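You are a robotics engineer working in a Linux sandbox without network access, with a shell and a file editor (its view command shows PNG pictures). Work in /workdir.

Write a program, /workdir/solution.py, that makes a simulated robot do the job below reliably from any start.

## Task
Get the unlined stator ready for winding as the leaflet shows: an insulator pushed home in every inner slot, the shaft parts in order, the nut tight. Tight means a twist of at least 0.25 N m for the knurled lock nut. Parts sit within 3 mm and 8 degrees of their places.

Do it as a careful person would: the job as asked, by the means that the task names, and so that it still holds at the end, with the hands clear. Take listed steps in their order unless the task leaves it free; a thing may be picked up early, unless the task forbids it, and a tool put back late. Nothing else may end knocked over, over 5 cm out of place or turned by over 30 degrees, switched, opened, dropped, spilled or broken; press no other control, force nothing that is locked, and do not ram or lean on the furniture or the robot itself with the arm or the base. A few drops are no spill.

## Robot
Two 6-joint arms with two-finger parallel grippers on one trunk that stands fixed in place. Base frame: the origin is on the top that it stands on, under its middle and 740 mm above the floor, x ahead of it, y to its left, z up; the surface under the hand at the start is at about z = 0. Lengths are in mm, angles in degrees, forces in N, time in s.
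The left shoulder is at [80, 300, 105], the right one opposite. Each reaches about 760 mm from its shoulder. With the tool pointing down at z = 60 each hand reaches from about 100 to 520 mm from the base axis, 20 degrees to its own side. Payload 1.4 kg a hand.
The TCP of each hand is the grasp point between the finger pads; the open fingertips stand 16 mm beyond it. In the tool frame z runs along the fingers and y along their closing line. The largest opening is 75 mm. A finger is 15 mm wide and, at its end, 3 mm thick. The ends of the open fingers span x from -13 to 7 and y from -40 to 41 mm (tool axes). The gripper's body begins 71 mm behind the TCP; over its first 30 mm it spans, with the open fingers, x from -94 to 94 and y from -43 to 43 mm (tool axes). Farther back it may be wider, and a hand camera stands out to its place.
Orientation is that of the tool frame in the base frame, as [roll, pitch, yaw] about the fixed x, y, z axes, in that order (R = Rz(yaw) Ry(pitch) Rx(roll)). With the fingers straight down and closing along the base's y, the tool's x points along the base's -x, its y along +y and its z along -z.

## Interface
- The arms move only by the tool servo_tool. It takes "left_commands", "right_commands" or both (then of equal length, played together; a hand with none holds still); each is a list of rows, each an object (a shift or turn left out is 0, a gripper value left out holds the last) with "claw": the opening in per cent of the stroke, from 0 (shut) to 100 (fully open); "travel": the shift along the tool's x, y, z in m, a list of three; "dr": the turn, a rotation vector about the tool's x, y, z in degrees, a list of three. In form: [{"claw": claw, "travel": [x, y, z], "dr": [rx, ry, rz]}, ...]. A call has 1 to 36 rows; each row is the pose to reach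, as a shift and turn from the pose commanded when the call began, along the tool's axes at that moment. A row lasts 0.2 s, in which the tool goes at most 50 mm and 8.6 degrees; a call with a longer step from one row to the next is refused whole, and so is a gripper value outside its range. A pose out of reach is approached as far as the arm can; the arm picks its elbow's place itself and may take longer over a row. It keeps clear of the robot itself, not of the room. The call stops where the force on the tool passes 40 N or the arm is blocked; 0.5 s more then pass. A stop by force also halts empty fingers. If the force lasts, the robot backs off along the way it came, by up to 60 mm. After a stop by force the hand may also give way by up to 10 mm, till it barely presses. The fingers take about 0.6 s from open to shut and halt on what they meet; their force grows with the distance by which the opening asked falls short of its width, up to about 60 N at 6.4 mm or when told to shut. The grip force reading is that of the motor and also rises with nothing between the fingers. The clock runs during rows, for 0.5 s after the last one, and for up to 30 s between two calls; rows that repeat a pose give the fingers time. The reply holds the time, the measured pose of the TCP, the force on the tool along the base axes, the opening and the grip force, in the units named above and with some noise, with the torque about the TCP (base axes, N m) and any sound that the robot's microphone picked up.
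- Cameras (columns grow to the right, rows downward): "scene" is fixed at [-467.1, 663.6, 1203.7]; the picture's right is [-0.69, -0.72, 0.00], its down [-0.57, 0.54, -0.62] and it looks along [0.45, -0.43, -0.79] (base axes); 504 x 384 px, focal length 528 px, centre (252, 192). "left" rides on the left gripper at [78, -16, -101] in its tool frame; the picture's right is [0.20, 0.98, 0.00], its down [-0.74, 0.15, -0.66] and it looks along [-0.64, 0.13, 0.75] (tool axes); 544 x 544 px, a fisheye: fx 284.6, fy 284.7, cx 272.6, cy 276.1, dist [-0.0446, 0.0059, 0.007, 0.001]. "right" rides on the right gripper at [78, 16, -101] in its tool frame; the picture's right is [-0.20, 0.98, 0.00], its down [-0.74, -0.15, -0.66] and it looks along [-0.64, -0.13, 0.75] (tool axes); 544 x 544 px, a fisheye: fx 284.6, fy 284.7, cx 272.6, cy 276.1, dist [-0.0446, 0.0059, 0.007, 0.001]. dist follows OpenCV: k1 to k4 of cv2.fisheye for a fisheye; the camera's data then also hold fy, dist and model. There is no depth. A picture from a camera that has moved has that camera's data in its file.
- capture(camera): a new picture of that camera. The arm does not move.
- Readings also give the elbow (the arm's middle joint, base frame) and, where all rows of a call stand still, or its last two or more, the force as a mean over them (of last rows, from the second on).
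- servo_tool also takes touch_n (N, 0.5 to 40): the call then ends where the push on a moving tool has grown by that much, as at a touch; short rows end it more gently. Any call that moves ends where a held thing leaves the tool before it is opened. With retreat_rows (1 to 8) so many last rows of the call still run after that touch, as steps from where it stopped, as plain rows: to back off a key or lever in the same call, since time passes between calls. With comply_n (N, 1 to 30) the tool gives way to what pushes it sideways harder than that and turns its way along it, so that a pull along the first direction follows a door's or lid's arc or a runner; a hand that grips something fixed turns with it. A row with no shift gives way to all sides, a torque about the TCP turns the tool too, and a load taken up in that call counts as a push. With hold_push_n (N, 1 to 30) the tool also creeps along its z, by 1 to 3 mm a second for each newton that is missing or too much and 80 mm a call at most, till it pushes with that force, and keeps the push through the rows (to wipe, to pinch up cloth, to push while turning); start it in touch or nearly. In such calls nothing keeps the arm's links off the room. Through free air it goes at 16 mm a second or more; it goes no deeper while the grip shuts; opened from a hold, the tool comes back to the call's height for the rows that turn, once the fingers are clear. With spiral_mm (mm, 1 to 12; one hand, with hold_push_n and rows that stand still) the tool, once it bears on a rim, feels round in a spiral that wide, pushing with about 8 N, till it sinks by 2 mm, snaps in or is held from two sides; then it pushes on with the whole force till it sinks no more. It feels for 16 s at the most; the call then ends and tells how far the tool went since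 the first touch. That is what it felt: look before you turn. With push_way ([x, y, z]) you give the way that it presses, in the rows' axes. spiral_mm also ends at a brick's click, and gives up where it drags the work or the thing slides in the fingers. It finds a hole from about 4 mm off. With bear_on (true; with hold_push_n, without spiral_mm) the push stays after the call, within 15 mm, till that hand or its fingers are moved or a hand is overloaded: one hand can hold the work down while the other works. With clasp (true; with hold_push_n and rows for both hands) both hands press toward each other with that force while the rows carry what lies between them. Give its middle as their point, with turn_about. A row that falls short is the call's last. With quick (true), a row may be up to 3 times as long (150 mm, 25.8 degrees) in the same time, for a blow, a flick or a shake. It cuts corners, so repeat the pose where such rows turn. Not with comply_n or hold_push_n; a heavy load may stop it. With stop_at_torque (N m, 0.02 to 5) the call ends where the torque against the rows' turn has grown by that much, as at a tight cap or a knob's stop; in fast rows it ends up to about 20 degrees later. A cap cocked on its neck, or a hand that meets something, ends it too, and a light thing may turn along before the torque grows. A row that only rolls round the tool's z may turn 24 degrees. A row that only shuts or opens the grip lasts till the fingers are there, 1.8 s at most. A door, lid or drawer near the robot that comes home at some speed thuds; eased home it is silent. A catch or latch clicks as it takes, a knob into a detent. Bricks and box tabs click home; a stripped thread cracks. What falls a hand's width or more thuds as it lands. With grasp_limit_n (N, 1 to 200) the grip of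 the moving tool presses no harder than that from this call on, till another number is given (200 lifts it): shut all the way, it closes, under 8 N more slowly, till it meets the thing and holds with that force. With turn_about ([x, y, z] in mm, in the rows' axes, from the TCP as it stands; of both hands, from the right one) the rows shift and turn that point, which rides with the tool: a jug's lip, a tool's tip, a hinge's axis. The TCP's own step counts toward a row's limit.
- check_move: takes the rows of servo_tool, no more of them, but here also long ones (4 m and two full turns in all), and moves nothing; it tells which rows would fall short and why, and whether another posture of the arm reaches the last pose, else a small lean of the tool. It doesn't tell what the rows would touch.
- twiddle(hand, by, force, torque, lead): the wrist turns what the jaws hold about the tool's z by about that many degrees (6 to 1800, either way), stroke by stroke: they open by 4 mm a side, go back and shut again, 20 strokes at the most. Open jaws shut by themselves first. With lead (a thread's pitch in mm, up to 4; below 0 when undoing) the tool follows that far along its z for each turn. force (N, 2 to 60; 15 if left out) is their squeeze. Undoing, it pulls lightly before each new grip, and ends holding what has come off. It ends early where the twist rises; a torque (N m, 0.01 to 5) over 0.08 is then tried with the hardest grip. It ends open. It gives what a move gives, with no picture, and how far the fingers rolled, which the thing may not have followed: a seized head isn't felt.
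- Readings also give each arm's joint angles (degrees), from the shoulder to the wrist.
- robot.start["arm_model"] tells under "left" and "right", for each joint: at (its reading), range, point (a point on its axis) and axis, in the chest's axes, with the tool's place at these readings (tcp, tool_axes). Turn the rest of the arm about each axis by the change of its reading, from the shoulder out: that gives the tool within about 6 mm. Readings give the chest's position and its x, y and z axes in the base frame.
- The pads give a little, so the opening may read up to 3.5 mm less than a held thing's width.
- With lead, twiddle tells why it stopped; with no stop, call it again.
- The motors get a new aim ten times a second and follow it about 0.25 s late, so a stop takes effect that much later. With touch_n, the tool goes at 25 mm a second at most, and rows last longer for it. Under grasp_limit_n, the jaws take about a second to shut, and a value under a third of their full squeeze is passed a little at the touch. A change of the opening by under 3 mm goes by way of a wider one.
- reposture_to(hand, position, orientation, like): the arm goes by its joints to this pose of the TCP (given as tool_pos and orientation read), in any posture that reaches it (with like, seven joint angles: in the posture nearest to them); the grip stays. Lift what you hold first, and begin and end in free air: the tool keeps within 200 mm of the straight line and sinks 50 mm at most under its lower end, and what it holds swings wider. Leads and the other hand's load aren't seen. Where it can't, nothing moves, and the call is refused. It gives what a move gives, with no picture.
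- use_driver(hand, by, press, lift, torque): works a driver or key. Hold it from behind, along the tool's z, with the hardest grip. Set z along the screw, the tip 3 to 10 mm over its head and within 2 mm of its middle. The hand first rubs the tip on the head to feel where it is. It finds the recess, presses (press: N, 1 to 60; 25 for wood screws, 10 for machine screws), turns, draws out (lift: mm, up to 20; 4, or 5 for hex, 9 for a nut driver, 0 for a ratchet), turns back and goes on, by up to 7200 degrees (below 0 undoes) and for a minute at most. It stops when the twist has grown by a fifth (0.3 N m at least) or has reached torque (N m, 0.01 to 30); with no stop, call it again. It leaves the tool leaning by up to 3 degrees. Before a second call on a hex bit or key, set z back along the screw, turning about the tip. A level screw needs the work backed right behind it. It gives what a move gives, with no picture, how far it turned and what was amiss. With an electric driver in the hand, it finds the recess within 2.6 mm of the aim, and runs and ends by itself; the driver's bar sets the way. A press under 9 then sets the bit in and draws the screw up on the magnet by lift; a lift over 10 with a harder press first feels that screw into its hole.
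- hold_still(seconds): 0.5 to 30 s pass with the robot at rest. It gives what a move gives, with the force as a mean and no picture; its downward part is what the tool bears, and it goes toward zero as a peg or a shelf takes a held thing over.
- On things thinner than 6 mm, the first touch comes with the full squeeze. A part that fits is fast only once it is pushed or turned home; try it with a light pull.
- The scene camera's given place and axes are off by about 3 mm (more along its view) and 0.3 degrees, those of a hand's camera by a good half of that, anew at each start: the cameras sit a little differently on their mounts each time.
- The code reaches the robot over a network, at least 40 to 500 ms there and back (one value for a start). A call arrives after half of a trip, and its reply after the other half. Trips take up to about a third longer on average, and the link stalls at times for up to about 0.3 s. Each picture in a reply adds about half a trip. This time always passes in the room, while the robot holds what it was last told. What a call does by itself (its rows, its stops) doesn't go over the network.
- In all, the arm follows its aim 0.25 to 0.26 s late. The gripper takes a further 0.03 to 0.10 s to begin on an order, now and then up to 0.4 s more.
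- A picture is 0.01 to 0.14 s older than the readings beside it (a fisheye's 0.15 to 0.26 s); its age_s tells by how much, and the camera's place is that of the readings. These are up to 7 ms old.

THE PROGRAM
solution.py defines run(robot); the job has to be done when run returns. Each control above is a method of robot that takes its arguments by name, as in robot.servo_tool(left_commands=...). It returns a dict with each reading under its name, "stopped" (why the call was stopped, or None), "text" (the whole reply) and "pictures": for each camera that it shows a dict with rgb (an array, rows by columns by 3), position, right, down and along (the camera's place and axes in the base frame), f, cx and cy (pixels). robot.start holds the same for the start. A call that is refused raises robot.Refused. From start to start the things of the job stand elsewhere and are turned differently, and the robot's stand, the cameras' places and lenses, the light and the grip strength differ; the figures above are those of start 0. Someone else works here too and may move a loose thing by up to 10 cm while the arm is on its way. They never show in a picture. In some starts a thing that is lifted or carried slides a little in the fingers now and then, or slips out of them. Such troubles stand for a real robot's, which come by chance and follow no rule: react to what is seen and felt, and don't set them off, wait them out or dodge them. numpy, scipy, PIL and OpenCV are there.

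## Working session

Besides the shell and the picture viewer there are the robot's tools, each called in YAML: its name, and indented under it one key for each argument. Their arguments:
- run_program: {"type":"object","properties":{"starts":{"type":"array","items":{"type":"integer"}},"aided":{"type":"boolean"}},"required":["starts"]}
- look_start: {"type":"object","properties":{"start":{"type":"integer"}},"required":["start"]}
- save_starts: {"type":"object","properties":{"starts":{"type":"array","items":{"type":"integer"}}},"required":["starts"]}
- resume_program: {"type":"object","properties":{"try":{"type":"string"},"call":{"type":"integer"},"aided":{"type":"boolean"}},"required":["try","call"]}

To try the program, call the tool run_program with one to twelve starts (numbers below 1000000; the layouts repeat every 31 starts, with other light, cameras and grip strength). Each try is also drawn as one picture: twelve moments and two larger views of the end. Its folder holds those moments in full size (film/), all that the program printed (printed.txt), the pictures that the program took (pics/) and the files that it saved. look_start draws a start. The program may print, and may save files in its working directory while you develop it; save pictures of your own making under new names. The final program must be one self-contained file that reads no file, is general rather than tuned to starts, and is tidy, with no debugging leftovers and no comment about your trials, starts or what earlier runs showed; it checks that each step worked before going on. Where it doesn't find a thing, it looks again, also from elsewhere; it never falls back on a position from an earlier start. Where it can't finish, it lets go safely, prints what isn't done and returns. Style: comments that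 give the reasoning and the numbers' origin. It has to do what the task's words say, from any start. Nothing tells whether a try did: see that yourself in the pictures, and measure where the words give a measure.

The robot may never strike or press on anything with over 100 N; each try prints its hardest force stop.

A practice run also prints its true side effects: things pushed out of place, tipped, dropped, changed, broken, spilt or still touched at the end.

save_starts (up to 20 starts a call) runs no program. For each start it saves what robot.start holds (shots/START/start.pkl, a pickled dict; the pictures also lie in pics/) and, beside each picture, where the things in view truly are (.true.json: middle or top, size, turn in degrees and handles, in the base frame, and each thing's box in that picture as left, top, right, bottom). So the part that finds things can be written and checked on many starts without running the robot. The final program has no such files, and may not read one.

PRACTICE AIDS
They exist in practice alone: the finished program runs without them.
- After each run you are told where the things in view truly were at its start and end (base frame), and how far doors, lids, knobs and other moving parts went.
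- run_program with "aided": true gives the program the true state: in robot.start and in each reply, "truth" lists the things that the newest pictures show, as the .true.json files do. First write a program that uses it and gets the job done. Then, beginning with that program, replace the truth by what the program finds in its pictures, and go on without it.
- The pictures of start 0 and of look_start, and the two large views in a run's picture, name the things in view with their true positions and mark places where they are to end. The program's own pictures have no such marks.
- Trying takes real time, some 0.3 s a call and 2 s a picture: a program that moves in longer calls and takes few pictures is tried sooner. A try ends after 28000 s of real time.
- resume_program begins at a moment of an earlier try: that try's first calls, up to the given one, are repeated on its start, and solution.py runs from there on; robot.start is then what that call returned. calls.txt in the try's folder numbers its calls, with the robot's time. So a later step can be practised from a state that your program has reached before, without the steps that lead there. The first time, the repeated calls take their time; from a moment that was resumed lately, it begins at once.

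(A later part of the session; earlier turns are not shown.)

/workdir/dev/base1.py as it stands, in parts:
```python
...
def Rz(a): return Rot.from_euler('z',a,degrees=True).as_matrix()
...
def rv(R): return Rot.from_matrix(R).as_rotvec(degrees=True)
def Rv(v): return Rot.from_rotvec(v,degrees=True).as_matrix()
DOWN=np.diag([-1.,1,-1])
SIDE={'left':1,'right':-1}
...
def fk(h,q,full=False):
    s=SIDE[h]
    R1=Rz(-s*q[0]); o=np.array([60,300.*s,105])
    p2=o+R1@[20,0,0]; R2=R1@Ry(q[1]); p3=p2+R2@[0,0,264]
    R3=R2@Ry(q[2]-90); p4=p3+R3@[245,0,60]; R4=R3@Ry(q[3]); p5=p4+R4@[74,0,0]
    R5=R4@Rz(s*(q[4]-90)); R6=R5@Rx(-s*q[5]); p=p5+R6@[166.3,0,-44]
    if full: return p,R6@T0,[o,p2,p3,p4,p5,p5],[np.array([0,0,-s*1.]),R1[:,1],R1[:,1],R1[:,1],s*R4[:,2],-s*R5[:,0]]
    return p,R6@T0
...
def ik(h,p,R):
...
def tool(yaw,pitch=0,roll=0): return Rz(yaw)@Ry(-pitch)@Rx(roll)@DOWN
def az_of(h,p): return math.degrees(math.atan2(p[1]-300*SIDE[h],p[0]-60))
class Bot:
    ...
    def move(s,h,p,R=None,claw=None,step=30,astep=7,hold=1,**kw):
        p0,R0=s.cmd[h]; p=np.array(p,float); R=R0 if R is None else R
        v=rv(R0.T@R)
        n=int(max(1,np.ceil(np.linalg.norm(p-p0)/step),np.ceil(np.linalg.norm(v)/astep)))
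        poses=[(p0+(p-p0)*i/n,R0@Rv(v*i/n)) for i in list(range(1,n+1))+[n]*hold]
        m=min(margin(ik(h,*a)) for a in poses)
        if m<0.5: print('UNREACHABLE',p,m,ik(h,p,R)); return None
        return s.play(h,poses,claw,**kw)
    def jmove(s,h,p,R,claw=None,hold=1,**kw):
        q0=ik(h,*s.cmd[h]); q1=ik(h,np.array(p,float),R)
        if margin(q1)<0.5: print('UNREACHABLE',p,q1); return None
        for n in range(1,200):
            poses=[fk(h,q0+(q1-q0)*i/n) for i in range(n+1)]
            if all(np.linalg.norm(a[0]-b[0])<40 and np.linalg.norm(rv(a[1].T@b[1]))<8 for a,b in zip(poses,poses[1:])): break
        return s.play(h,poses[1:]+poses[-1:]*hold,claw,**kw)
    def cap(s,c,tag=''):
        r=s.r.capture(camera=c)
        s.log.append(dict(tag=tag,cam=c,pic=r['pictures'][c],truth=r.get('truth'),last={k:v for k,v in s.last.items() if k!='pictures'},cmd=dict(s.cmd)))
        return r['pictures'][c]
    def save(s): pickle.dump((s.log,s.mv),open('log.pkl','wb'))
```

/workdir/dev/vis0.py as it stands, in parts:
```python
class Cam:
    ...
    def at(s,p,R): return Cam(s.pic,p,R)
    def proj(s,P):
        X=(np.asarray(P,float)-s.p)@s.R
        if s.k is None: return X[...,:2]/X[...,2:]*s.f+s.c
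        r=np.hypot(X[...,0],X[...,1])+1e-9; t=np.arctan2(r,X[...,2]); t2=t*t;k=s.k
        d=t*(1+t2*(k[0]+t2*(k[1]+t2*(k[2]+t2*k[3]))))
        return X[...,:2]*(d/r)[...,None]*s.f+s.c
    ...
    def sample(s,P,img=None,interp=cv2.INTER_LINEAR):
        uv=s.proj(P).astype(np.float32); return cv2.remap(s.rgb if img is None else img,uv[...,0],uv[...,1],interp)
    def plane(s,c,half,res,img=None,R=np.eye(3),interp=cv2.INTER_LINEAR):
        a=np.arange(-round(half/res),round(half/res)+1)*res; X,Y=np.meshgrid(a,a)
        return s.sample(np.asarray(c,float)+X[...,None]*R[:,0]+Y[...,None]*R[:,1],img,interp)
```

View /workdir/tmp/b.png

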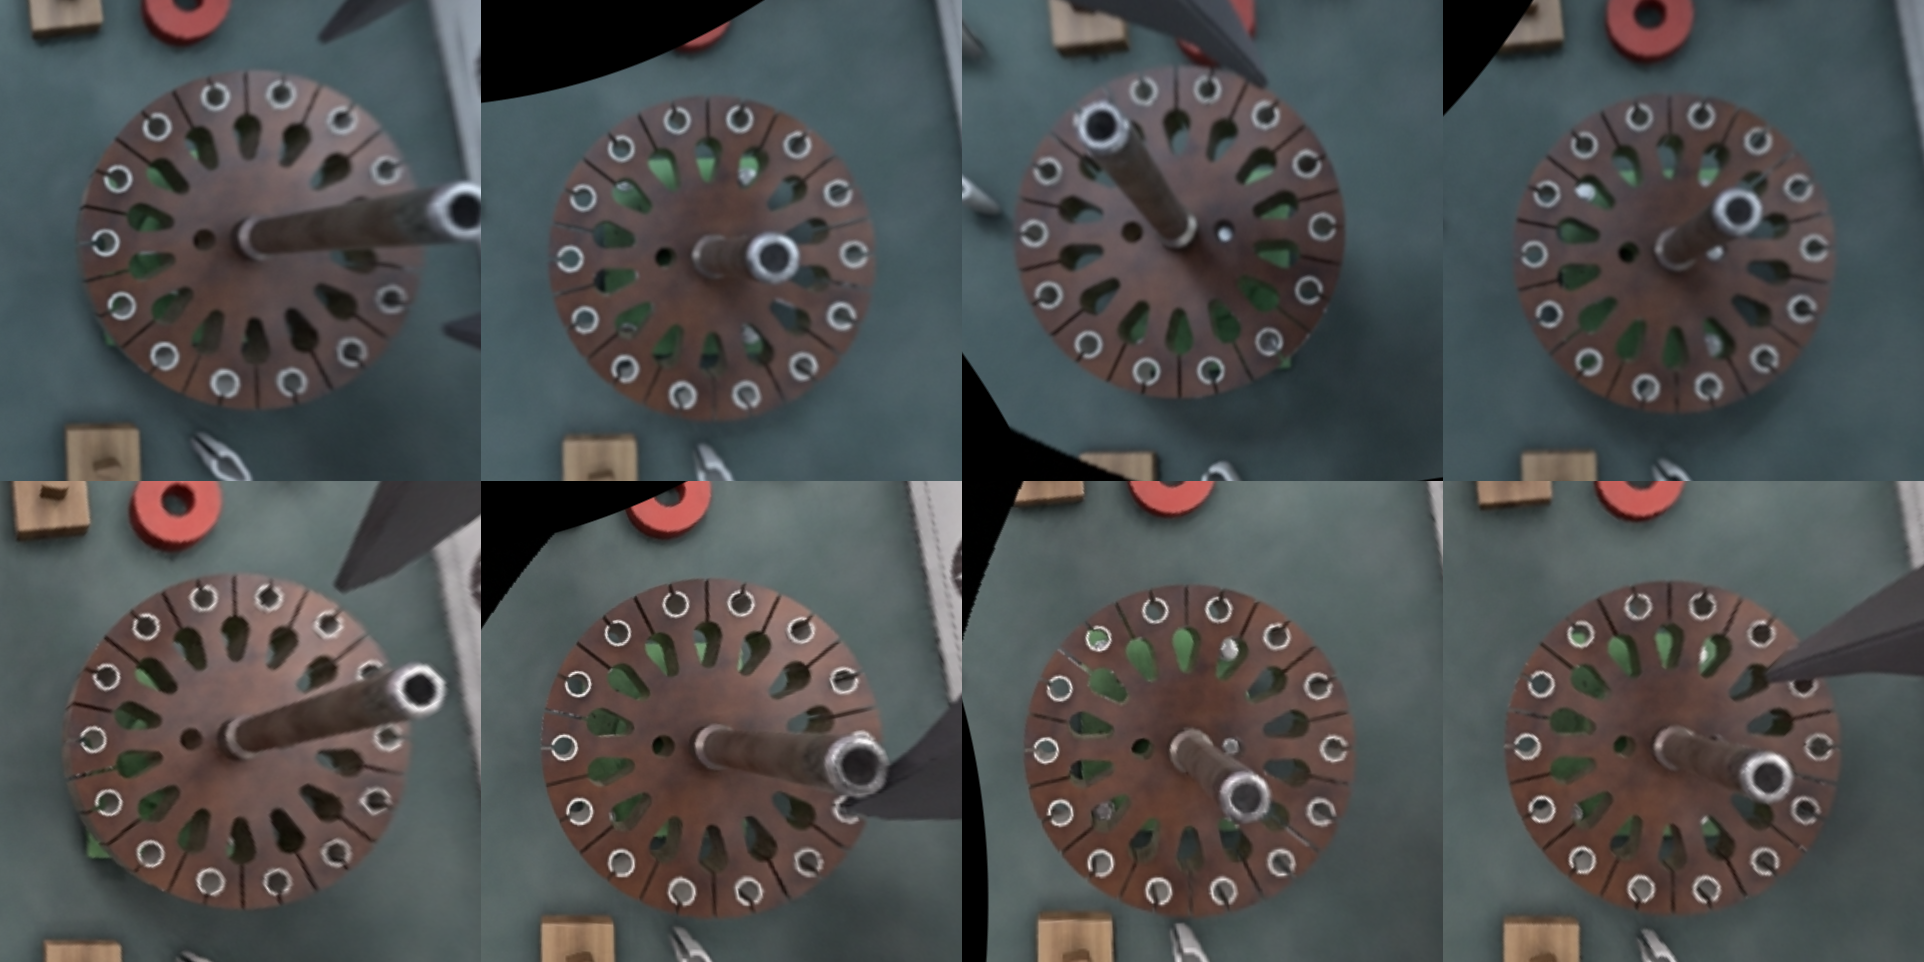

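```bash
cd /workdir; cat > tmp/ring.py <<'E'
exec(open('dev/base1.py').read());exec(open('dev/vis0.py').read())
from scipy.optimize import least_squares
RR=72.;Z=60.
def ringtpl(res,r=5.8,w=0.9,half=8.5):
    a=np.arange(-round(half/res),round(half/res)+1)*res;X,Y=np.meshgrid(a,a);d=np.hypot(X,Y)
    t=np.exp(-.5*((d-r)/w)**2); m=(d<=half)&(d>=r-2.6); t=(t-t[m].mean())*m
    return (t/np.abs(t).sum()).astype(np.float32)
def peak(S,i,j):
    dx=(S[i,j+1]-S[i,j-1])/(2*(2*S[i,j]-S[i,j+1]-S[i,j-1])+1e-9);dy=(S[i+1,j]-S[i-1,j])/(2*(2*S[i,j]-S[i+1,j]-S[i-1,j])+1e-9)
    return np.array([j+dx,i+dy])
def find(cam,c):
    g=np.log(cam.rgb.min(2).astype(np.float32)+20)
    res=1.;im=cam.plane(c,125,res,g);S=cv2.filter2D(im,-1,ringtpl(res))
    S=cv2.dilate(S,np.ones((5,5)));S=np.minimum(S,0.15)
    best=(-9,)
    for r in (69,72,75):
      for th in np.arange(0,360/14,2):
        a=np.radians(th+np.arange(14)*360/14);T=0
        for x,y in zip(np.round(r*np.cos(a)).astype(int),np.round(r*np.sin(a)).astype(int)): T=T+S[85+y:166+y,85+x:166+x]
        i,j=np.unravel_index(T.argmax(),T.shape)
        if T[i,j]>best[0]: best=(T[i,j],r,th,j-40,i-40)
    _,r,th,x,y=best
    if th>360/28: th-=360/14
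    a=np.radians(th+np.arange(14)*360/14)
    P=np.array(c)+[x,y,0]+r*np.c_[np.cos(a),np.sin(a),0*a]
    M=np.array([300,45,Z])+RR*np.c_[np.cos(np.arange(14)*2*np.pi/14),np.sin(np.arange(14)*2*np.pi/14),0*a]
    cur=cam
    for it,rng in enumerate((5,2.5,1.5)):
        uv=[];idx=[];res=.25
        for k in range(14):
            S=cv2.matchTemplate(cur.plane(P[k],8.5+rng,res,g),ringtpl(res),cv2.TM_CCORR)
            i,j=np.unravel_index(S.argmax(),S.shape)
            if 0<i<len(S)-1 and 0<j<len(S)-1 and S[i,j]>0.05:
                d=(peak(S,i,j)-(len(S)-1)/2)*res; uv.append(cur.proj(P[k]+[*d,0]));idx.append(k)
        uv=np.array(uv)
        def mk(x): return cam.at(cam.p+x[:3],Rv(x[3:])@cam.R)
        o=least_squares(lambda x:(mk(x).proj(M[idx])-uv).ravel(),np.zeros(6),loss='cauchy',f_scale=.3)
        cur=mk(o.x);P=M
    return cur,idx,uv,np.sqrt((o.fun**2).mean()),np.median(np.abs(o.fun))
if __name__=='__main__':
    L,mv=pickle.load(open('runs/005_start1/log.pkl','rb'))
    L=[e for e in L if e['tag']=='cal'];out=[];ims=[]
    for e in L:
        cam=Cam(e['pic']);cur,idx,uv,r,m=find(cam,[300,45,Z]);out.append((cur.p,cur.R,idx,uv))
        print(e['cam'],len(idx),round(r,2),round(m,2),cur.p-cam.p,rv(cur.R@cam.R.T))
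        ims.append(cur.plane([300,45,Z],90,.2,interp=cv2.INTER_CUBIC))
    pickle.dump(out,open('tmp/rings.pkl','wb'))
    cv2.imwrite('tmp/a.png',np.median(ims,0).astype(np.uint8)[:,:,::-1])
E
python3 tmp/ring.py
```

```text
left 13 0.06 0.04 [ 0.27  5.34 -2.28] [-0.82  1.22  1.55]
left 13 0.06 0.03 [ 2.03  5.9  -1.54] [-0.56  1.39  1.35]
left 13 0.07 0.04 [2.93 0.8  4.92] [-1.3   1.06  1.27]
left 14 0.07 0.05 [8.41 1.52 5.85] [-1.32  1.03  0.98]
left 13 0.06 0.03 [-0.52 10.55  4.26] [-1.06  1.23  0.67]
left 14 0.12 0.04 [ 3.23 24.86 -4.41] [-1.06  1.44  0.75]
left 13 0.05 0.04 [17.13 14.68 -4.07] [-1.    1.46  0.85]
left 13 0.04 0.03 [0.96 7.56 1.85] [-1.29  1.09  0.63]
left 12 0.06 0.04 [-3.38  7.59 -1.43] [-0.62  1.4   1.16]
left 14 0.06 0.03 [6.44 5.67 9.03] [-1.32  0.95  1.14]
left 13 0.06 0.04 [ 0.89 18.   -0.16] [-1.1   1.13  1.3 ]
left 13 0.08 0.04 [ 3.84 19.24 -6.49] [-0.52  1.51  1.31]
left 14 0.04 0.03 [17.03 18.32 -2.35] [-1.11  1.45  1.02]
left 14 0.07 0.05 [ 4.53 -0.7   3.55] [-0.96  1.1   0.91]
left 14 0.11 0.04 [1.19 1.17 3.96] [-0.87  1.26  0.91]
left 13 0.07 0.04 [-5.39 12.6   0.86] [-1.27  1.31  1.2 ]
left 13 0.05 0.04 [ 6.81 22.67 -7.15] [-1.18  1.24  0.61]
left 13 0.05 0.03 [ 0.63  3.4  -0.61] [-1.07  1.34  0.7 ]
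left 13 0.04 0.03 [10.16 22.3  -2.86] [-0.75  1.69  1.29]
left 14 0.08 0.05 [7.   7.84 2.89] [-1.09  1.19  0.92]
left 14 0.11 0.04 [25.35 19.86 -6.27] [-0.95  1.51  1.49]
left 14 0.09 0.04 [ 4.07 22.03 -4.06] [-0.88  1.31  1.05]
right 13 0.06 0.04 [ 14.93 -17.28  -3.3 ] [-2.2   1.02  0.61]
right 14 0.05 0.04 [18.87  0.87 -0.58] [-1.38  1.52  0.54]
right 14 0.1 0.04 [ 5.84  3.67 -2.7 ] [-2.05  0.9   0.35]
right 13 0.06 0.04 [ 8.01 -3.58 -0.61] [-1.79  0.99  0.48]
right 14 0.08 0.05 [27.78 -5.53 -1.87] [-1.99  1.41  0.22]
right 14 0.08 0.04 [10.52 -1.65 -2.55] [-1.75  1.01  0.63]
right 13 0.08 0.04 [25.13 -6.11 -1.48] [-2.2   1.41  0.4 ]
right 14 0.06 0.04 [  3.81 -11.38  -1.23] [-1.69  1.    0.57]
right 14 0.04 0.03 [11.73 -3.01  3.3 ] [-1.5   1.08  0.53]
right 13 0.05 0.04 [ 15.33 -12.98  -0.52] [-2.15  1.12  0.34]
right 14 0.05 0.03 [15.23  0.14  1.61] [-1.53  1.35  0.49]
right 14 0.08 0.05 [12.64 -0.14  2.22] [-1.67  1.48  0.1 ]
right 14 0.08 0.03 [ 8.08 -2.53 -2.05] [-1.83  1.16  0.19]
right 13 0.08 0.04 [ 4.66  0.27 -1.24] [-2.07  0.94  0.64]
right 14 0.07 0.03 [ 4.98 -2.82  1.94] [-1.68  0.86  0.39]
right 14 0.07 0.05 [ 8.97 -2.41 -5.86] [-2.01  1.24  0.37]
right 14 0.13 0.04 [ 8.83 -0.98  1.86] [-1.7   1.11  0.42]
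right 14 0.07 0.04 [ 12.26 -11.91   0.87] [-1.38  1.14  0.08]
right 14 0.07 0.04 [  8.87 -16.46  -0.59] [-1.52  1.12  0.22]
right 14 0.08 0.03 [ 3.46 -8.16 -1.44] [-1.77  0.96  0.55]
right 14 0.09 0.04 [15.69 -7.35 -1.04] [-2.26  0.95  0.26]
right 12 0.06 0.05 [ 6.21  1.42 -2.01] [-1.99  0.9   0.55]
```

View /workdir/tmp/a.png

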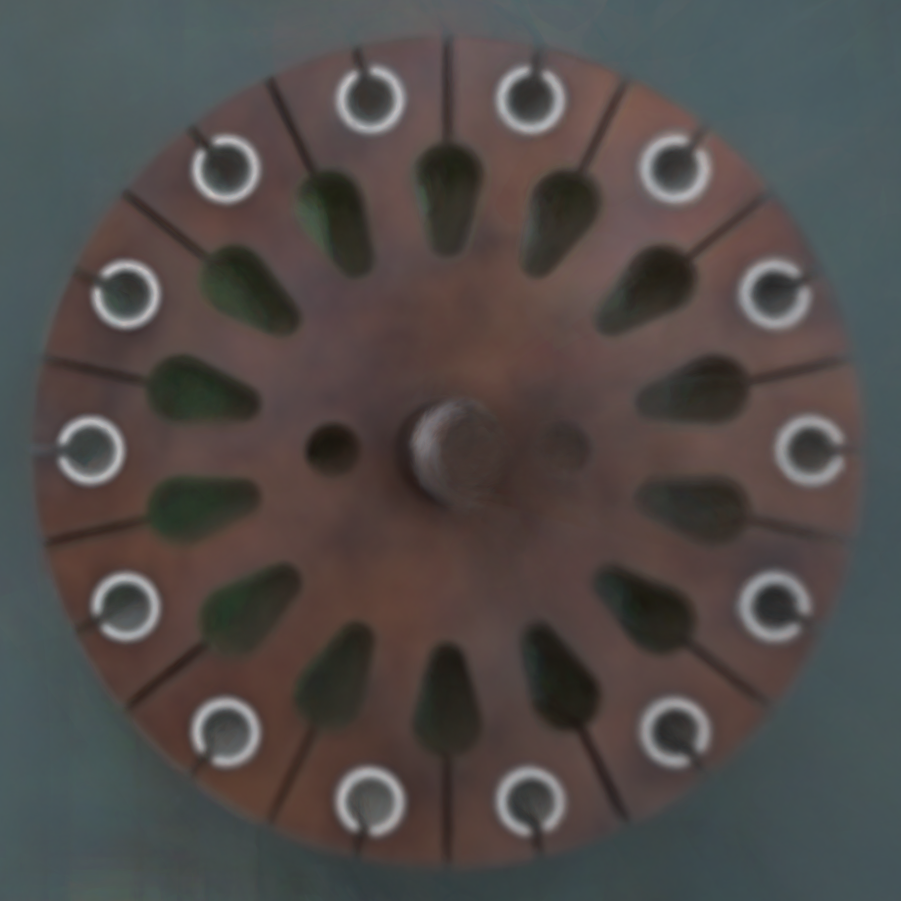

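```bash
cd /workdir; cat > tmp/lm.py <<'E'
exec(open('dev/base1.py').read());exec(open('dev/vis0.py').read())
from scipy.optimize import minimize
L,mv=pickle.load(open('runs/005_start1/log.pkl','rb'))
L=[e for e in L if e['tag']=='cal'];out=pickle.load(open('tmp/rings.pkl','rb'))
cams=[Cam(e['pic'],o[0],o[1]) for e,o in zip(L,out)]
G=[c.rgb.astype(np.float32).mean(2) for c in cams]
T=L[0]['truth'];rows=[];ZS=[]
def vis(c,P):
    uv=c.proj(P); X=(P-c.p)@c.R
    return X[2]>0 and np.hypot(*(uv-c.c))<265 and 15<uv[1]<225 and 15<uv[0]<530 and np.linalg.norm(X)<420
for t in T:
    P=np.array(t['centre']);P[2]=t['foot_top_z'][1]
    use=[i for i,c in enumerate(cams) if vis(c,P)]
    if len(use)<5: continue
    best=[]
    for dz in np.arange(-14,14,.5):
        ims=np.array([cams[i].plane(P+[0,0,dz],30,.5,G[i]) for i in use])
        m=np.mean([cv2.GaussianBlur(x,(0,0),1)-cv2.GaussianBlur(x,(0,0),3) for x in ims],0)
        best.append(((m**2).mean(),dz))
    dz=max(best)[1];print(t['name'],P,t['yaw'],len(use),dz)
    im=np.median([cams[i].plane(P+[0,0,dz],30,.2,interp=cv2.INTER_CUBIC) for i in use],0).astype(np.uint8)[:,:,::-1].copy()
    cv2.drawMarker(im,(150,150),(0,0,255),0,10);cv2.putText(im,f"{P[:2]} {t['yaw']}",(5,20),0,.5,(0,255,255));rows.append(im);ZS.append((t,P+[0,0,dz],use))
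pickle.dump(ZS,open('tmp/zs.pkl','wb'))
while len(rows)%5: rows.append(rows[0]*0)
cv2.imwrite('tmp/a.png',np.vstack([np.hstack(rows[i:i+5]) for i in range(0,len(rows),5)]))
E
python3 tmp/lm.py
```

```text
slot insulator [341. 271.  32.] -98.0 12 -14.0
slot insulator [312. 230.  32.] -22.0 19 -14.0
slot insulator [296. 165.  32.] -138.0 33 -14.0
slot insulator [145.  -5.  32.] -154.0 16 -14.0
slot insulator [ 135. -105.   32.] 4.0 8 5.0
slot insulator [ 212. -153.   44.] -5.0 10 -3.0
slot insulator [ 360. -143.   32.] 79.0 14 -14.0
slot insulator [ 299. -243.   32.] -9.0 5 -9.0
red hub guard [ 290. -115.   12.] -91.0 28 -14.0
brass shaft spacer [394. 218.  34.] 175.0 15 -14.0
```

View /workdir/tmp/a.png

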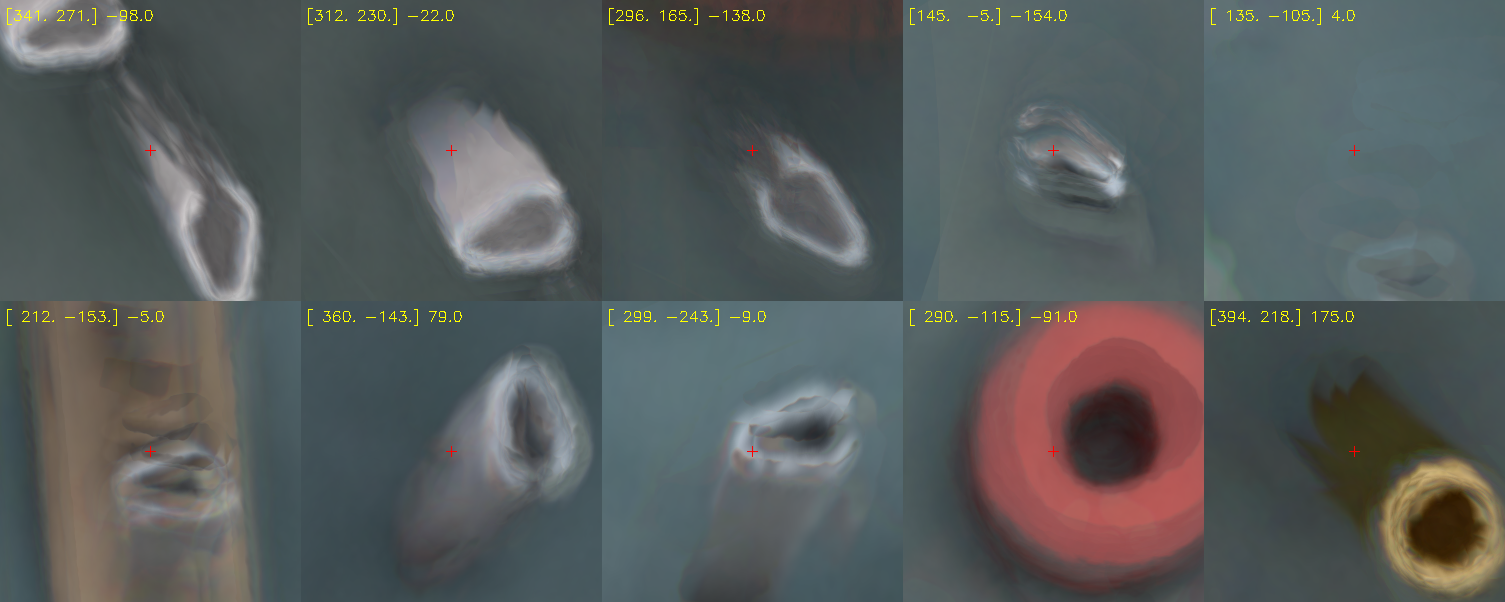

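```bash
cd /workdir; cat > tmp/fit.py <<'E'
exec(open('dev/base1.py').read());exec(open('dev/vis0.py').read())
from scipy.optimize import least_squares
L,mv=pickle.load(open('runs/005_start1/log.pkl','rb'))
L=[e for e in L if e['tag']=='cal'];out=pickle.load(open('tmp/rings.pkl','rb'))
def mount(h):
    s=SIDE[h];M=np.array([[0.2030*s,-0.7385,-0.6430],[0.9792,0.1535*s,0.1328*s],[0,-0.6566,0.7543]]);u,_,v=np.linalg.svd(M)
    return np.array([78,-16*s,-101.]),u@v
D=[]
for e,o in zip(L,out):
    h=e['cam'];c=Cam(e['pic']);mp,mR=mount(h);R=c.R@mR.T;p=c.p-R@mp;q=ik(h,p,R)
    D.append((h,q,o[0]-[300,45,60],o[1],ik(h,*e['cmd'][h])))
def grav(h,q):
    p,R,P,A=fk(h,q,True)
    ms=[(1,(P[1]+P[2])/2,1.4),(2,(P[2]+P[3])/2,1.0),(3,(P[3]+P[4])/2,.45),(4,P[4]+20*R[:,2],.4),(5,P[4]+80*R[:,2]+10*R[:,0],.8)]
    return np.array([sum(A[j]@np.cross(c-P[j],[0,0,-9.81*m]) for k,c,m in ms if k>=j)/1000 for j in range(6)])
GT=[grav(d[0],d[1]) for d in D]
def res(x,mode):
    r=[]
    for (h,q,cp,cR,qc),g in zip(D,GT):
        y=x[5:].reshape(2,-1)[int(h=='right')]
        dq=y[:6].copy()
        if 'f' in mode: dq+=y[12:18]*g
        if 'b' in mode: dq+=y[18:24]*np.tanh((qc-q)/0.05)
        if 's' in mode: dq+=y[24:30]*(q-[40,20,70,75,90,0])/100
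        p,R=fk(h,q+dq);mp,mR=mount(h)
        pc=p+R@(mp+y[6:9]);Rc=R@mR@Rv(y[9:12])
        r.append(np.r_[pc-(x[:3]+Rz(x[3])@cp*x[4]),3*rv(Rc@(Rz(x[3])@cR).T)])
    pr=np.tile(np.r_[[3]*6,[1.5]*3,[.2]*3,[1]*6,[1]*6,[2]*6],2)
    return np.r_[np.ravel(r),0.3*x[5:]/pr]
if __name__=='__main__':
  for mode in ['','f','fb','fs','fbs']:
    o=least_squares(res,np.r_[300,45,50,0,1,np.zeros(60)],args=(mode,))
    r=o.fun[:-60].reshape(-1,6);print(mode,o.x[:4],o.x[4]*72,'rms',np.sqrt((r**2).mean(0))/[1,1,1,3,3,3]);print(o.x[5:].reshape(2,-1))
E
python3 tmp/fit.py
```

```text
 [284.43  37.05  82.22  -0.72] 65.60587559257812 rms [0.68 0.53 0.74 0.14 0.12 0.2 ]
[[ 0.19  0.33 -0.28  0.17 -1.5   0.99  3.35  0.17 -2.26 -0.07  0.07  0.03  0.   -0.   -0.   -0.   -0.   -0.    0.    0.   -0.    0.    0.    0.   -0.    0.   -0.
   0.    0.   -0.  ]
 [-0.97  0.4  -0.23  2.15 -0.25 -0.68  0.7   0.87 -1.69 -0.31  0.03 -0.02  0.    0.    0.    0.    0.    0.    0.    0.    0.    0.    0.    0.    0.    0.    0.
   0.    0.    0.  ]]
f [284.21  37.75  81.11  -0.64] 65.6980463982062 rms [0.64 0.5  0.7  0.13 0.11 0.18]
[[ 0.12 -0.26 -0.91  0.08 -1.5   1.    3.47  0.13 -1.53 -0.02  0.08  0.03 -0.    0.06  0.15  0.14  0.69  1.68  0.   -0.    0.    0.    0.   -0.    0.   -0.   -0.
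  -0.   -0.    0.  ]
 [-0.89  0.64 -0.12  1.92 -0.25 -0.65  0.92  0.87 -1.31 -0.32  0.03 -0.01  0.   -0.02 -0.02  0.34  0.01  2.7   0.    0.    0.    0.    0.    0.    0.    0.    0.
   0.    0.    0.  ]]
fb [284.28  37.44  81.79  -0.69] 65.4880494456919 rms [0.46 0.41 0.66 0.12 0.09 0.11]
[[ 0.17 -0.09 -1.31  0.21 -1.51  0.98  3.22  0.08 -1.19 -0.    0.05  0.02 -0.    0.05  0.19  0.03  0.01  1.01 -0.14 -0.   -0.   -0.01 -0.14 -0.04  0.   -0.   -0.
   0.   -0.   -0.  ]
 [-0.9   0.18  0.78  1.8  -0.23 -0.63  0.32  0.73 -1.89 -0.33  0.04 -0.01  0.    0.03 -0.15  0.29 -0.04  0.65 -0.12 -0.11 -0.02 -0.04 -0.02 -0.05  0.    0.    0.
   0.    0.    0.  ]]
fs [284.48  37.24  82.35  -0.68] 65.57578318079668 rms [0.59 0.5  0.71 0.13 0.1  0.16]
[[ 0.21 -1.03 -0.22  0.06 -1.49  1.01  3.08  0.12 -2.67 -0.07  0.06  0.02  0.    0.17  0.    0.09  0.14 -0.64 -0.    0.    0.    0.    0.    0.   -1.09 -1.84  0.08
  -0.08 -0.77 -0.06]
 [-0.97  2.69 -2.06  2.26 -0.26 -0.67  0.83  0.81 -0.97 -0.27  0.02 -0.02  0.   -0.26  0.26  0.26  0.86  2.13  0.   -0.   -0.   -0.   -0.    0.    0.06  3.38  0.09
   0.27  1.04 -0.06]]
fbs [284.42  36.75  81.78  -0.75] 65.6975815481341 rms [0.43 0.41 0.67 0.12 0.09 0.1 ]
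[[ 0.23 -0.6  -0.74  0.3  -1.5   0.98  3.51 -0.   -1.73 -0.01  0.04  0.01 -0.    0.13  0.04 -0.05 -0.17  0.04 -0.12  0.    0.   -0.01 -0.14 -0.02 -0.29 -0.95  0.57
  -0.06 -0.28 -0.07]
 [-1.09  1.44 -0.51  2.09 -0.23 -0.64  0.82  0.77 -1.22 -0.29  0.03 -0.01  0.   -0.12  0.04  0.31  0.3   1.32 -0.13 -0.11 -0.03 -0.03 -0.02 -0.07  0.8   2.74  0.44
   0.33  0.47 -0.03]]
```

```bash
cd /workdir; cat > tmp/lm.py <<'E'
exec(open('dev/base1.py').read());exec(open('dev/vis0.py').read())
from scipy.optimize import least_squares
L,mv=pickle.load(open('runs/005_start1/log.pkl','rb'))
L=[e for e in L if e['tag']=='cal'];out=pickle.load(open('tmp/rings.pkl','rb'))
def mk(x): return [Cam(e['pic'],x[:3]+Rz(x[3])@(o[0]-[300,45,60])*x[4]/72,Rz(x[3])@o[1]) for e,o in zip(L,out)]
x0=np.array([284.3,37.4,81.5,-.7,65.6])
cams=mk(x0)
G=[c.rgb.astype(np.float32).mean(2) for c in cams]
T=L[0]['truth'];rows=[];ZS=[]
def vis(c,P):
    uv=c.proj(P); X=(P-c.p)@c.R
    return X[2]>0 and np.hypot(*(uv-c.c))<265 and 15<uv[1]<225 and 15<uv[0]<530 and np.linalg.norm(X)<420
for t in T:
    P=np.array(t['centre']);P[2]=t['foot_top_z'][1]
    use=[i for i,c in enumerate(cams) if vis(c,P)]
    if len(use)<5: continue
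    best=[]
    for dz in np.arange(-5,5,.25):
        ims=np.array([cams[i].plane(P+[0,0,dz],30,.5,G[i]) for i in use])
        hp=[cv2.GaussianBlur(x,(0,0),1)-cv2.GaussianBlur(x,(0,0),3) for x in ims]
        best.append(((np.mean(hp,0)**2).mean()/np.mean(np.square(hp)),dz))
    dz=max(best)[1];print(t['name'],P,t['yaw'],len(use),dz,max(best)[0])
    im=np.median([cams[i].plane(P+[0,0,dz],30,.2,interp=cv2.INTER_CUBIC) for i in use],0).astype(np.uint8)[:,:,::-1].copy()
    cv2.drawMarker(im,(150,150),(0,0,255),0,10);cv2.putText(im,f"{P[:2]} {t['yaw']}",(5,20),0,.5,(0,255,255));rows.append(im);ZS.append((t,P+[0,0,dz],use))
pickle.dump(ZS,open('tmp/zs.pkl','wb'))
while len(rows)%5: rows.append(rows[0]*0)
cv2.imwrite('tmp/a.png',np.vstack([np.hstack(rows[i:i+5]) for i in range(0,len(rows),5)]))
E
python3 tmp/lm.py
```

```text
slot insulator [341. 271.  32.] -98.0 12 1.5 0.7238638
slot insulator [312. 230.  32.] -22.0 18 2.0 0.599011
slot insulator [296. 165.  32.] -138.0 30 2.0 0.6481241
slot insulator [145.  -5.  32.] -154.0 20 2.25 0.76340836
slot insulator [ 135. -105.   32.] 4.0 9 1.75 0.6216069
slot insulator [ 212. -153.   44.] -5.0 12 2.0 0.5034096
slot insulator [ 360. -143.   32.] 79.0 13 1.75 0.7450838
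slot insulator [ 299. -243.   32.] -9.0 6 1.25 0.5648589
red hub guard [ 290. -115.   12.] -91.0 30 1.25 0.63003725
brass shaft spacer [394. 218.  34.] 175.0 13 1.5 0.8386494
```

View /workdir/tmp/a.png

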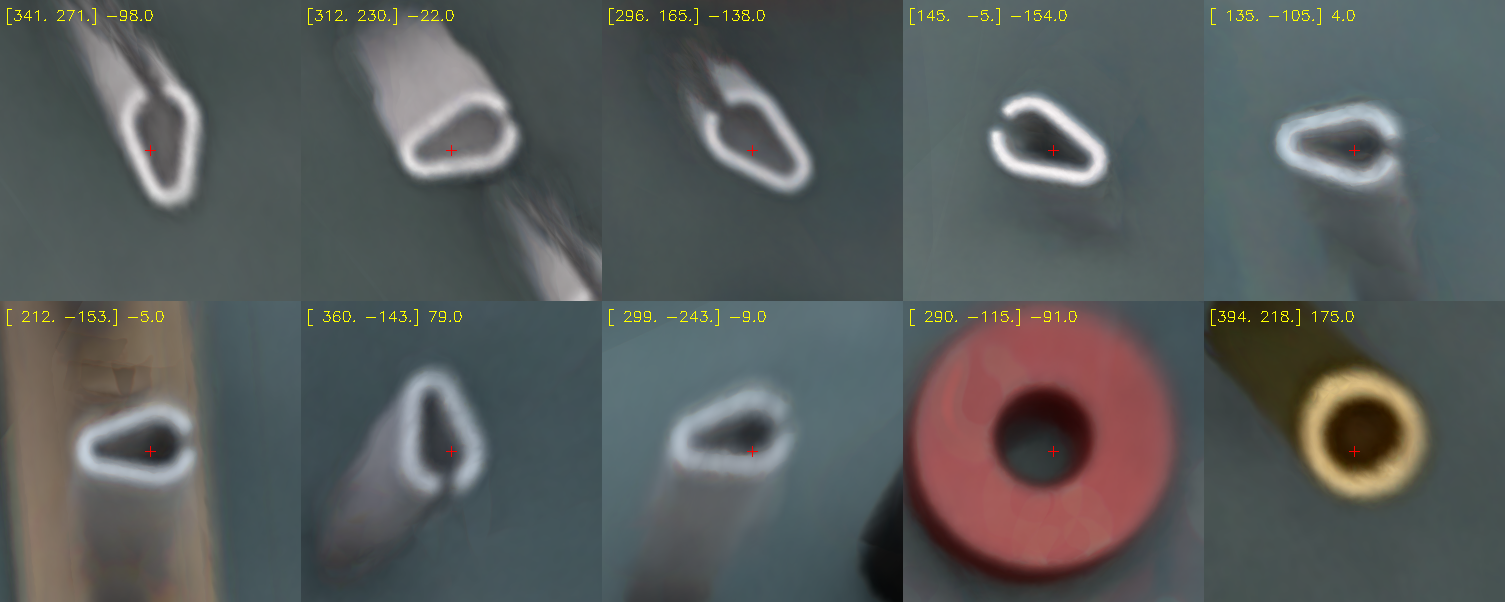

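```bash
cd /workdir; cat > dev/exp3.py <<'E'
def run(robot):
    b=Bot(robot)
    h='right'
    for P in ([282,-126,6],[296,-341,11],[171,-394,6]):
        P=np.array(P,float)
        for yaw in (-80,0,80):
            R=Rz(az_of(h,P)+yaw)@DOWN
            b.jmove(h,P+[0,0,110],R,claw=100)
            b.move(h,P+[0,0,48],R,hold=2); b.cap(h,'ins')
            b.move(h,P+[0,0,110],R)
    b.jmove(h,[330,-200,200],tool(0,20))
    b.jmove('left',[330,250,220],tool(0,20))
    for x,y,z,pi in [(430,10,90,30),(450,0,75,35)]:
        pass
    # the left gripper seen from the right camera
    b.jmove('left',[250,60,260],tool(-35,30),claw=40)
    for yaw,pi,p in [(75,50,[250,-10,240]),(60,55,[240,-20,280])]:
        b.jmove(h,p,tool(yaw,pi),claw=100,hold=2); b.cap(h,'grip')
    b.jmove('left',[250,60,260],tool(-35,30)@Rz(90),claw=40,hold=2); b.cap(h,'grip')
    b.jmove('left',[250,60,260],tool(-35,30)@Rz(-50),claw=40,hold=2); b.cap(h,'grip')
    b.jmove('left',[330,300,220],tool(0,20))
    b.jmove(h,[330,-100,220],tool(20,30))
    b.jmove(h,[440,-20,130],tool(10,45),hold=2); b.cap(h,'leaf')
    b.jmove(h,[460,-10,110],tool(0,50),hold=2); b.cap(h,'leaf')
    b.jmove(h,[330,-150,220],tool(20,30))
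    b.jmove(h,[270,-70,150],tool(65,50),hold=2); b.cap(h,'side')
    b.jmove(h,[275,-50,130],tool(65,60),hold=2); b.cap(h,'side')
    b.save()
E
cat dev/base1.py dev/exp3.py > solution.py; cat > tmp/t.py <<'E'
import pickle,cv2
d=pickle.load(open('shots/5/start.pkl','rb'))
exec(open('dev/base1.py').read());exec(open('dev/vis0.py').read())
ims=[]
for s in (5,4,2,9):
    d=pickle.load(open(f'shots/{s}/start.pkl','rb'))
    c=Cam(d['pictures']['scene']);a=np.arange(-100,700,2.);b=np.arange(-600,700,2.);X,Y=np.meshgrid(a[::-1],b[::-1],indexing='ij')
    im=c.sample(np.dstack([X,Y,0*X]))[:,:,::-1].copy()
    for x in range(0,700,100): cv2.line(im,(0,(698-x)//2),(650,(698-x)//2),(0,255,255),1)
    for y in range(-500,700,100): cv2.line(im,((698-y)//2,0),((698-y)//2,400),(0,255,255) if y else (0,0,255),1)
    ims.append(im)
cv2.imwrite('tmp/a.png',np.vstack([np.hstack(ims[:2]),np.hstack(ims[2:])]))
E
python3 tmp/t.py
```

```text
(no output)
```

View /workdir/tmp/a.png

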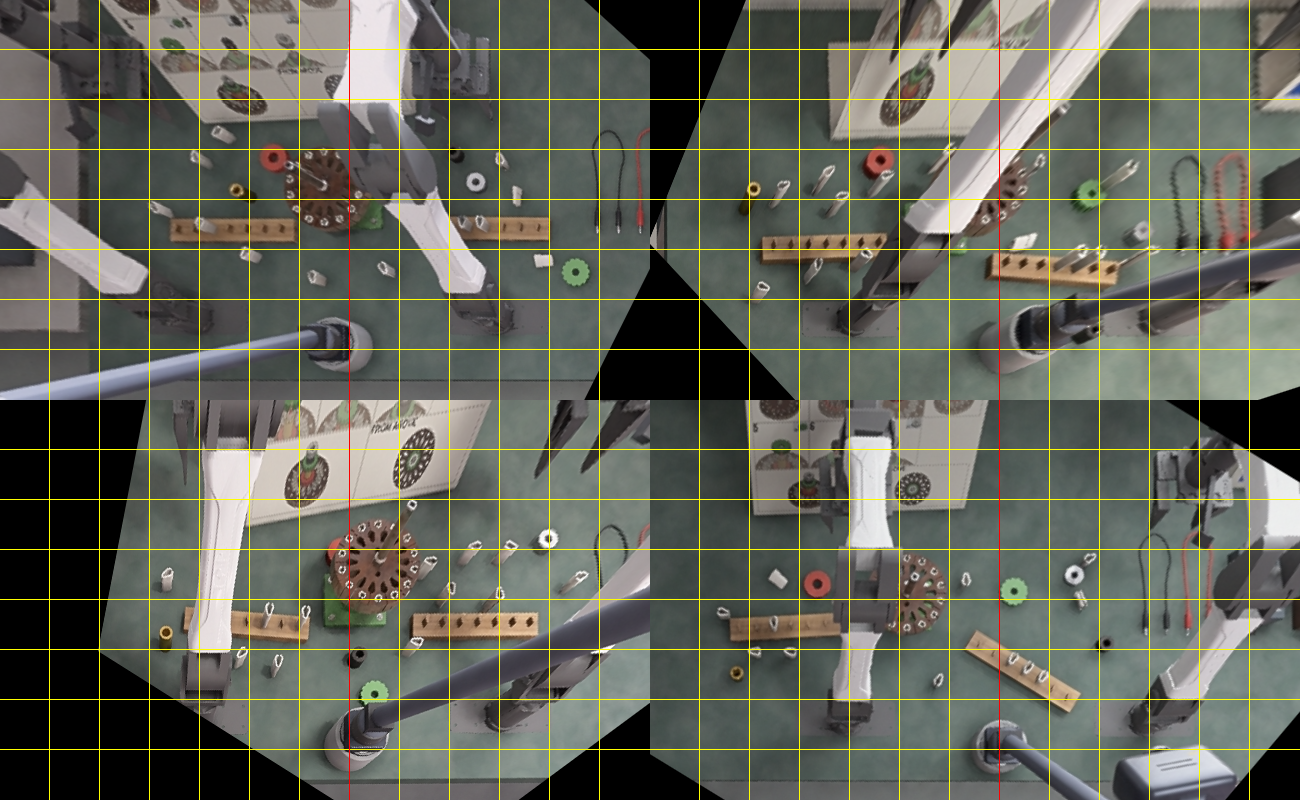

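```bash
cd /workdir; sed -i 's/\[250,60,260\]/[250,85,265]/g' dev/exp3.py; cat dev/base1.py dev/exp3.py > solution.py
```

```text
(no output)
```

run_program:
  starts: [5]
  aided: true

```text
start 5: the program ran to its end; ended at 111 s after 58 calls; force stops 0; side effects: none; picture: runs/006_start5/film.png
truly, at the start (base frame, mm): slot insulator middle [267.0, 356.0, 16.0], turned 36.0 degrees; slot insulator middle [365.0, 276.0, 16.0], turned -165.0 degrees; slot insulator middle [231.0, 256.0, 28.0], turned 0.0 degrees; slot insulator middle [414.0, 232.0, 16.0], turned -46.0 degrees; slot insulator middle [178.0, 179.0, 16.0], turned -25.0 degrees; slot insulator middle [132.0, 48.0, 16.0], turned 5.0 degrees; slot insulator middle [149.0, -90.0, 16.0], turned 25.0 degrees; slot insulator middle [282.0, -126.0, 6.0], turned -65.0 degrees; slot insulator middle [335.0, -150.0, 16.0], turned 149.0 degrees; slot insulator middle [235.0, -249.0, 28.0], turned 0.0 degrees; slot insulator middle [235.0, -283.0, 28.0], turned 0.0 degrees; slot insulator middle [296.0, -341.0, 11.0], turned -4.0 degrees; slot insulator middle [361.0, -316.0, 16.0], turned -170.0 degrees; slot insulator middle [171.0, -394.0, 6.0], turned 2.0 degrees; red hub guard middle [373.0, 140.0, 6.0], turned 155.0 degrees; brass shaft spacer middle [299.0, 194.0, 17.0], turned -78.0 degrees
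truly, at the end (base frame, mm): slot insulator middle [267.0, 356.0, 16.0], turned 36.0 degrees; slot insulator middle [365.0, 276.0, 16.0], turned -165.0 degrees; slot insulator middle [231.0, 256.0, 28.0], turned 0.0 degrees; slot insulator middle [414.0, 232.0, 16.0], turned -46.0 degrees; slot insulator middle [178.0, 179.0, 16.0], turned -25.0 degrees; slot insulator middle [132.0, 48.0, 16.0], turned 5.0 degrees; slot insulator middle [282.0, -126.0, 6.0], turned -65.0 degrees; slot insulator middle [335.0, -150.0, 16.0], turned 149.0 degrees; slot insulator middle [235.0, -249.0, 28.0], turned 0.0 degrees; slot insulator middle [235.0, -283.0, 28.0], turned 0.0 degrees; slot insulator middle [296.0, -341.0, 11.0], turned -4.0 degrees; slot insulator middle [361.0, -316.0, 16.0], turned -170.0 degrees; slot insulator middle [171.0, -394.0, 6.0], turned 2.0 degrees; red hub guard middle [373.0, 140.0, 6.0], turned 155.0 degrees; brass shaft spacer middle [299.0, 194.0, 17.0], turned -78.0 degrees; green index plate middle [148.0, -457.0, 5.0], turned 56.0 degrees
4] F [0.1, -1.3, -2.9] q [-40.3 -17.7 121.   77.4  90.    0.1] None t 63.1 
right cmd [ 171. -394.  116.] err [ 3.8 -2.5  8.6] rot [-0.22 -0.83 -0.44] F [0.7, -2.1, 1.5] q [-24.8 -24.9 123.9  80.1  89.9 -64.1] None t 66.4 
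right cmd [ 171. -394.   54.] err [-0.7 -0.5 10.5] rot [-0.03 -0.28 -0.34] F [-0.3, -0.5, 1.7] q [-25.  -25.  137.8  66.9  89.9 -64.4] None t 68.3 
right cmd [ 171. -394.  116.] err [-0.5 -0.4  3.5] rot [ 0.23  0.19 -0.34] F [-0.3, 0.8, -1.7] q [-24.8 -25.  125.3  80.   89.9 -64.3] None t 70.5 
right cmd [ 330. -200.  200.] err [-5.  -0.1  5.4] rot [0.19 0.9  0.47] F [-2.9, -1.1, -2.9] q [21.4 -2.5 88.1 76.4 96.6 19.9] None t 73.4 
left cmd [330. 250. 220.] err [ 1.5 -0.1  0.9] rot [-0.28 -0.2  -0.2 ] F [1.5, 0.0, 2.8] q [10.9 -4.2 86.2 78.1 93.4 10.1] None t 75.3 
left cmd [250.  85. 265.] err [-1.   0.4 -6.5] rot [ 1.02  0.99 -0.45] F [-1.8, 1.4, -4.7] q [50.9 -6.1 80.5 77.9 97.6 13.6] None t 77.4 
right cmd [250. -10. 240.] err [ 2.4 -0.6  5.8] rot [-0.76  0.62 -0.84] F [2.7, 1.1, 2.4] q [ 49.6 -12.4  98.6  47.5  71.4 -16.4] None t 80.8 
right cmd [240. -20. 280.] err [-0.4  0.1 -0.9] rot [-1.15  1.    0.61] F [0.5, -0.4, -2.0] q [ 55.6 -18.6  98.5  46.7  85.9  -2.7] None t 83.3 
left cmd [250.  85. 265.] err [-0.2 -0.8 -1.5] rot [0.01 0.72 0.4 ] F [1.8, -1.9, 3.9] q [ 64.4 -11.4  89.   76.1 103.8 -63.4] None t 87.5 
left cmd [250.  85. 265.] err [-0.5  0.9 -5.1] rot [ 1.05  0.61 -0.39] F [-0.5, -1.1, -1.6] q [ 43.7 -11.3  86.6  76.1  94.5  57.1] None t 93.0 
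left cmd [330. 300. 220.] err [2.1 1.8 4.8] rot [ 0.1  -1.3   0.74] F [0.1, -1.1, 2.2] q [-0.2 -5.8 87.  77.6 90.3  0.4] None t 95.8 
right cmd [ 330. -100.  220.] err [-2.   1.7  7.7] rot [ 0.31 -0.1   0.55] F [-2.5, -1.6, -3.2] q [39.3  0.  83.1 68.  99.1 16.5] None t 98.1 
right cmd [440. -20. 130.] err [-1.  -1.6 14.9] rot [ 0.49 -0.32  0.33] F [0.4, 0.5, 1.2] q [ 41.8  15.9  90.2  32.9 111.6  23.5] None t 100.4 
right cmd [460. -10. 110.] err [-2.2 -3.5 10.9] rot [-0.   0.1  0.3] F [-1.7, -2.4, -0.1] q [ 43.7  21.3  90.1  28.  121.7  31.4] None t 102.6 
right cmd [ 330. -150.  220.] err [2.1 1.2 2.7] rot [-0.46  0.26 -0.3 ] F [-0.1, 0.9, -1.9] q [30.8 -5.4 89.3 67.1 95.7  9.4] None t 105.4 
right cmd [270. -70. 150.] err [ 0.3 -0.5  7.1] rot [-0.28  0.35 -0.37] F [1.5, -0.3, 1.1] q [ 39.8 -23.7 126.9  30.   71.2 -16.6] None t 108.1 
right cmd [275. -50. 130.] err [ 2.5 -1.   7.1] rot [-0.6  -0.11 -0.4 ] F [3.1, 1.1, 1.4] q [ 40.4 -25.7 139.3   9.2  69.5 -13.1] None t 110.3
```

```bash
cd /workdir; cat > tmp/leaf.py <<'E'
exec(open('dev/base1.py').read())
L,mv=pickle.load(open('runs/006_start5/log.pkl','rb'))
print([e['tag'] for e in L])
ims=[cv2.resize(e['pic']['rgb'][::-1,::-1,::-1][270:410,200:340],None,fx=3,fy=3,interpolation=cv2.INTER_CUBIC) for e in L if e['tag']=='ins']
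while len(ims)<9: ims.append(ims[0]*0)
cv2.imwrite('tmp/a.png',np.vstack([np.hstack(ims[i:i+3]) for i in (0,3,6)]))
ims=[e['pic']['rgb'][::-1,::-1,::-1] for e in L if e['tag']!='ins']
cv2.imwrite('tmp/b.png',cv2.resize(np.vstack([np.hstack(ims[:4]),np.hstack(ims[4:])]),None,fx=.9,fy=.9,interpolation=cv2.INTER_AREA))
for e in L:
    for t in e['truth']:
        if t['name'] not in ('slot insulator','red hub guard','brass shaft spacer','green index plate'): print(t)
E
python3 tmp/leaf.py
```

```text
['ins', 'ins', 'ins', 'ins', 'ins', 'ins', 'ins', 'ins', 'ins', 'grip', 'grip', 'grip', 'grip', 'leaf', 'leaf', 'side', 'side']
{'name': 'black shaft collar', 'centre': [382.0, -218.0, 10.0], 'size': [30.0, 29.0, 20.0], 'yaw': 136.0, 'tilt': 0, 'foot_top_z': [0.0, 20.0]}
{'name': 'black shaft collar', 'centre': [382.0, -218.0, 10.0], 'size': [30.0, 29.0, 20.0], 'yaw': 136.0, 'tilt': 0, 'foot_top_z': [0.0, 20.0]}
{'name': 'black shaft collar', 'centre': [382.0, -218.0, 10.0], 'size': [30.0, 29.0, 20.0], 'yaw': 136.0, 'tilt': 0, 'foot_top_z': [0.0, 20.0]}
{'name': 'black shaft collar', 'centre': [382.0, -218.0, 10.0], 'size': [30.0, 29.0, 20.0], 'yaw': 136.0, 'tilt': 0, 'foot_top_z': [0.0, 20.0]}
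{'name': 'black shaft collar', 'centre': [382.0, -218.0, 10.0], 'size': [30.0, 29.0, 20.0], 'yaw': 136.0, 'tilt': 0, 'foot_top_z': [0.0, 20.0]}
{'name': 'black shaft collar', 'centre': [382.0, -218.0, 10.0], 'size': [30.0, 29.0, 20.0], 'yaw': 136.0, 'tilt': 0, 'foot_top_z': [0.0, 20.0]}
{'name': 'black shaft collar', 'centre': [382.0, -218.0, 10.0], 'size': [30.0, 29.0, 20.0], 'yaw': 136.0, 'tilt': 0, 'foot_top_z': [0.0, 20.0]}
{'name': 'black shaft collar', 'centre': [382.0, -218.0, 10.0], 'size': [30.0, 29.0, 20.0], 'yaw': 136.0, 'tilt': 0, 'foot_top_z': [0.0, 20.0]}
```

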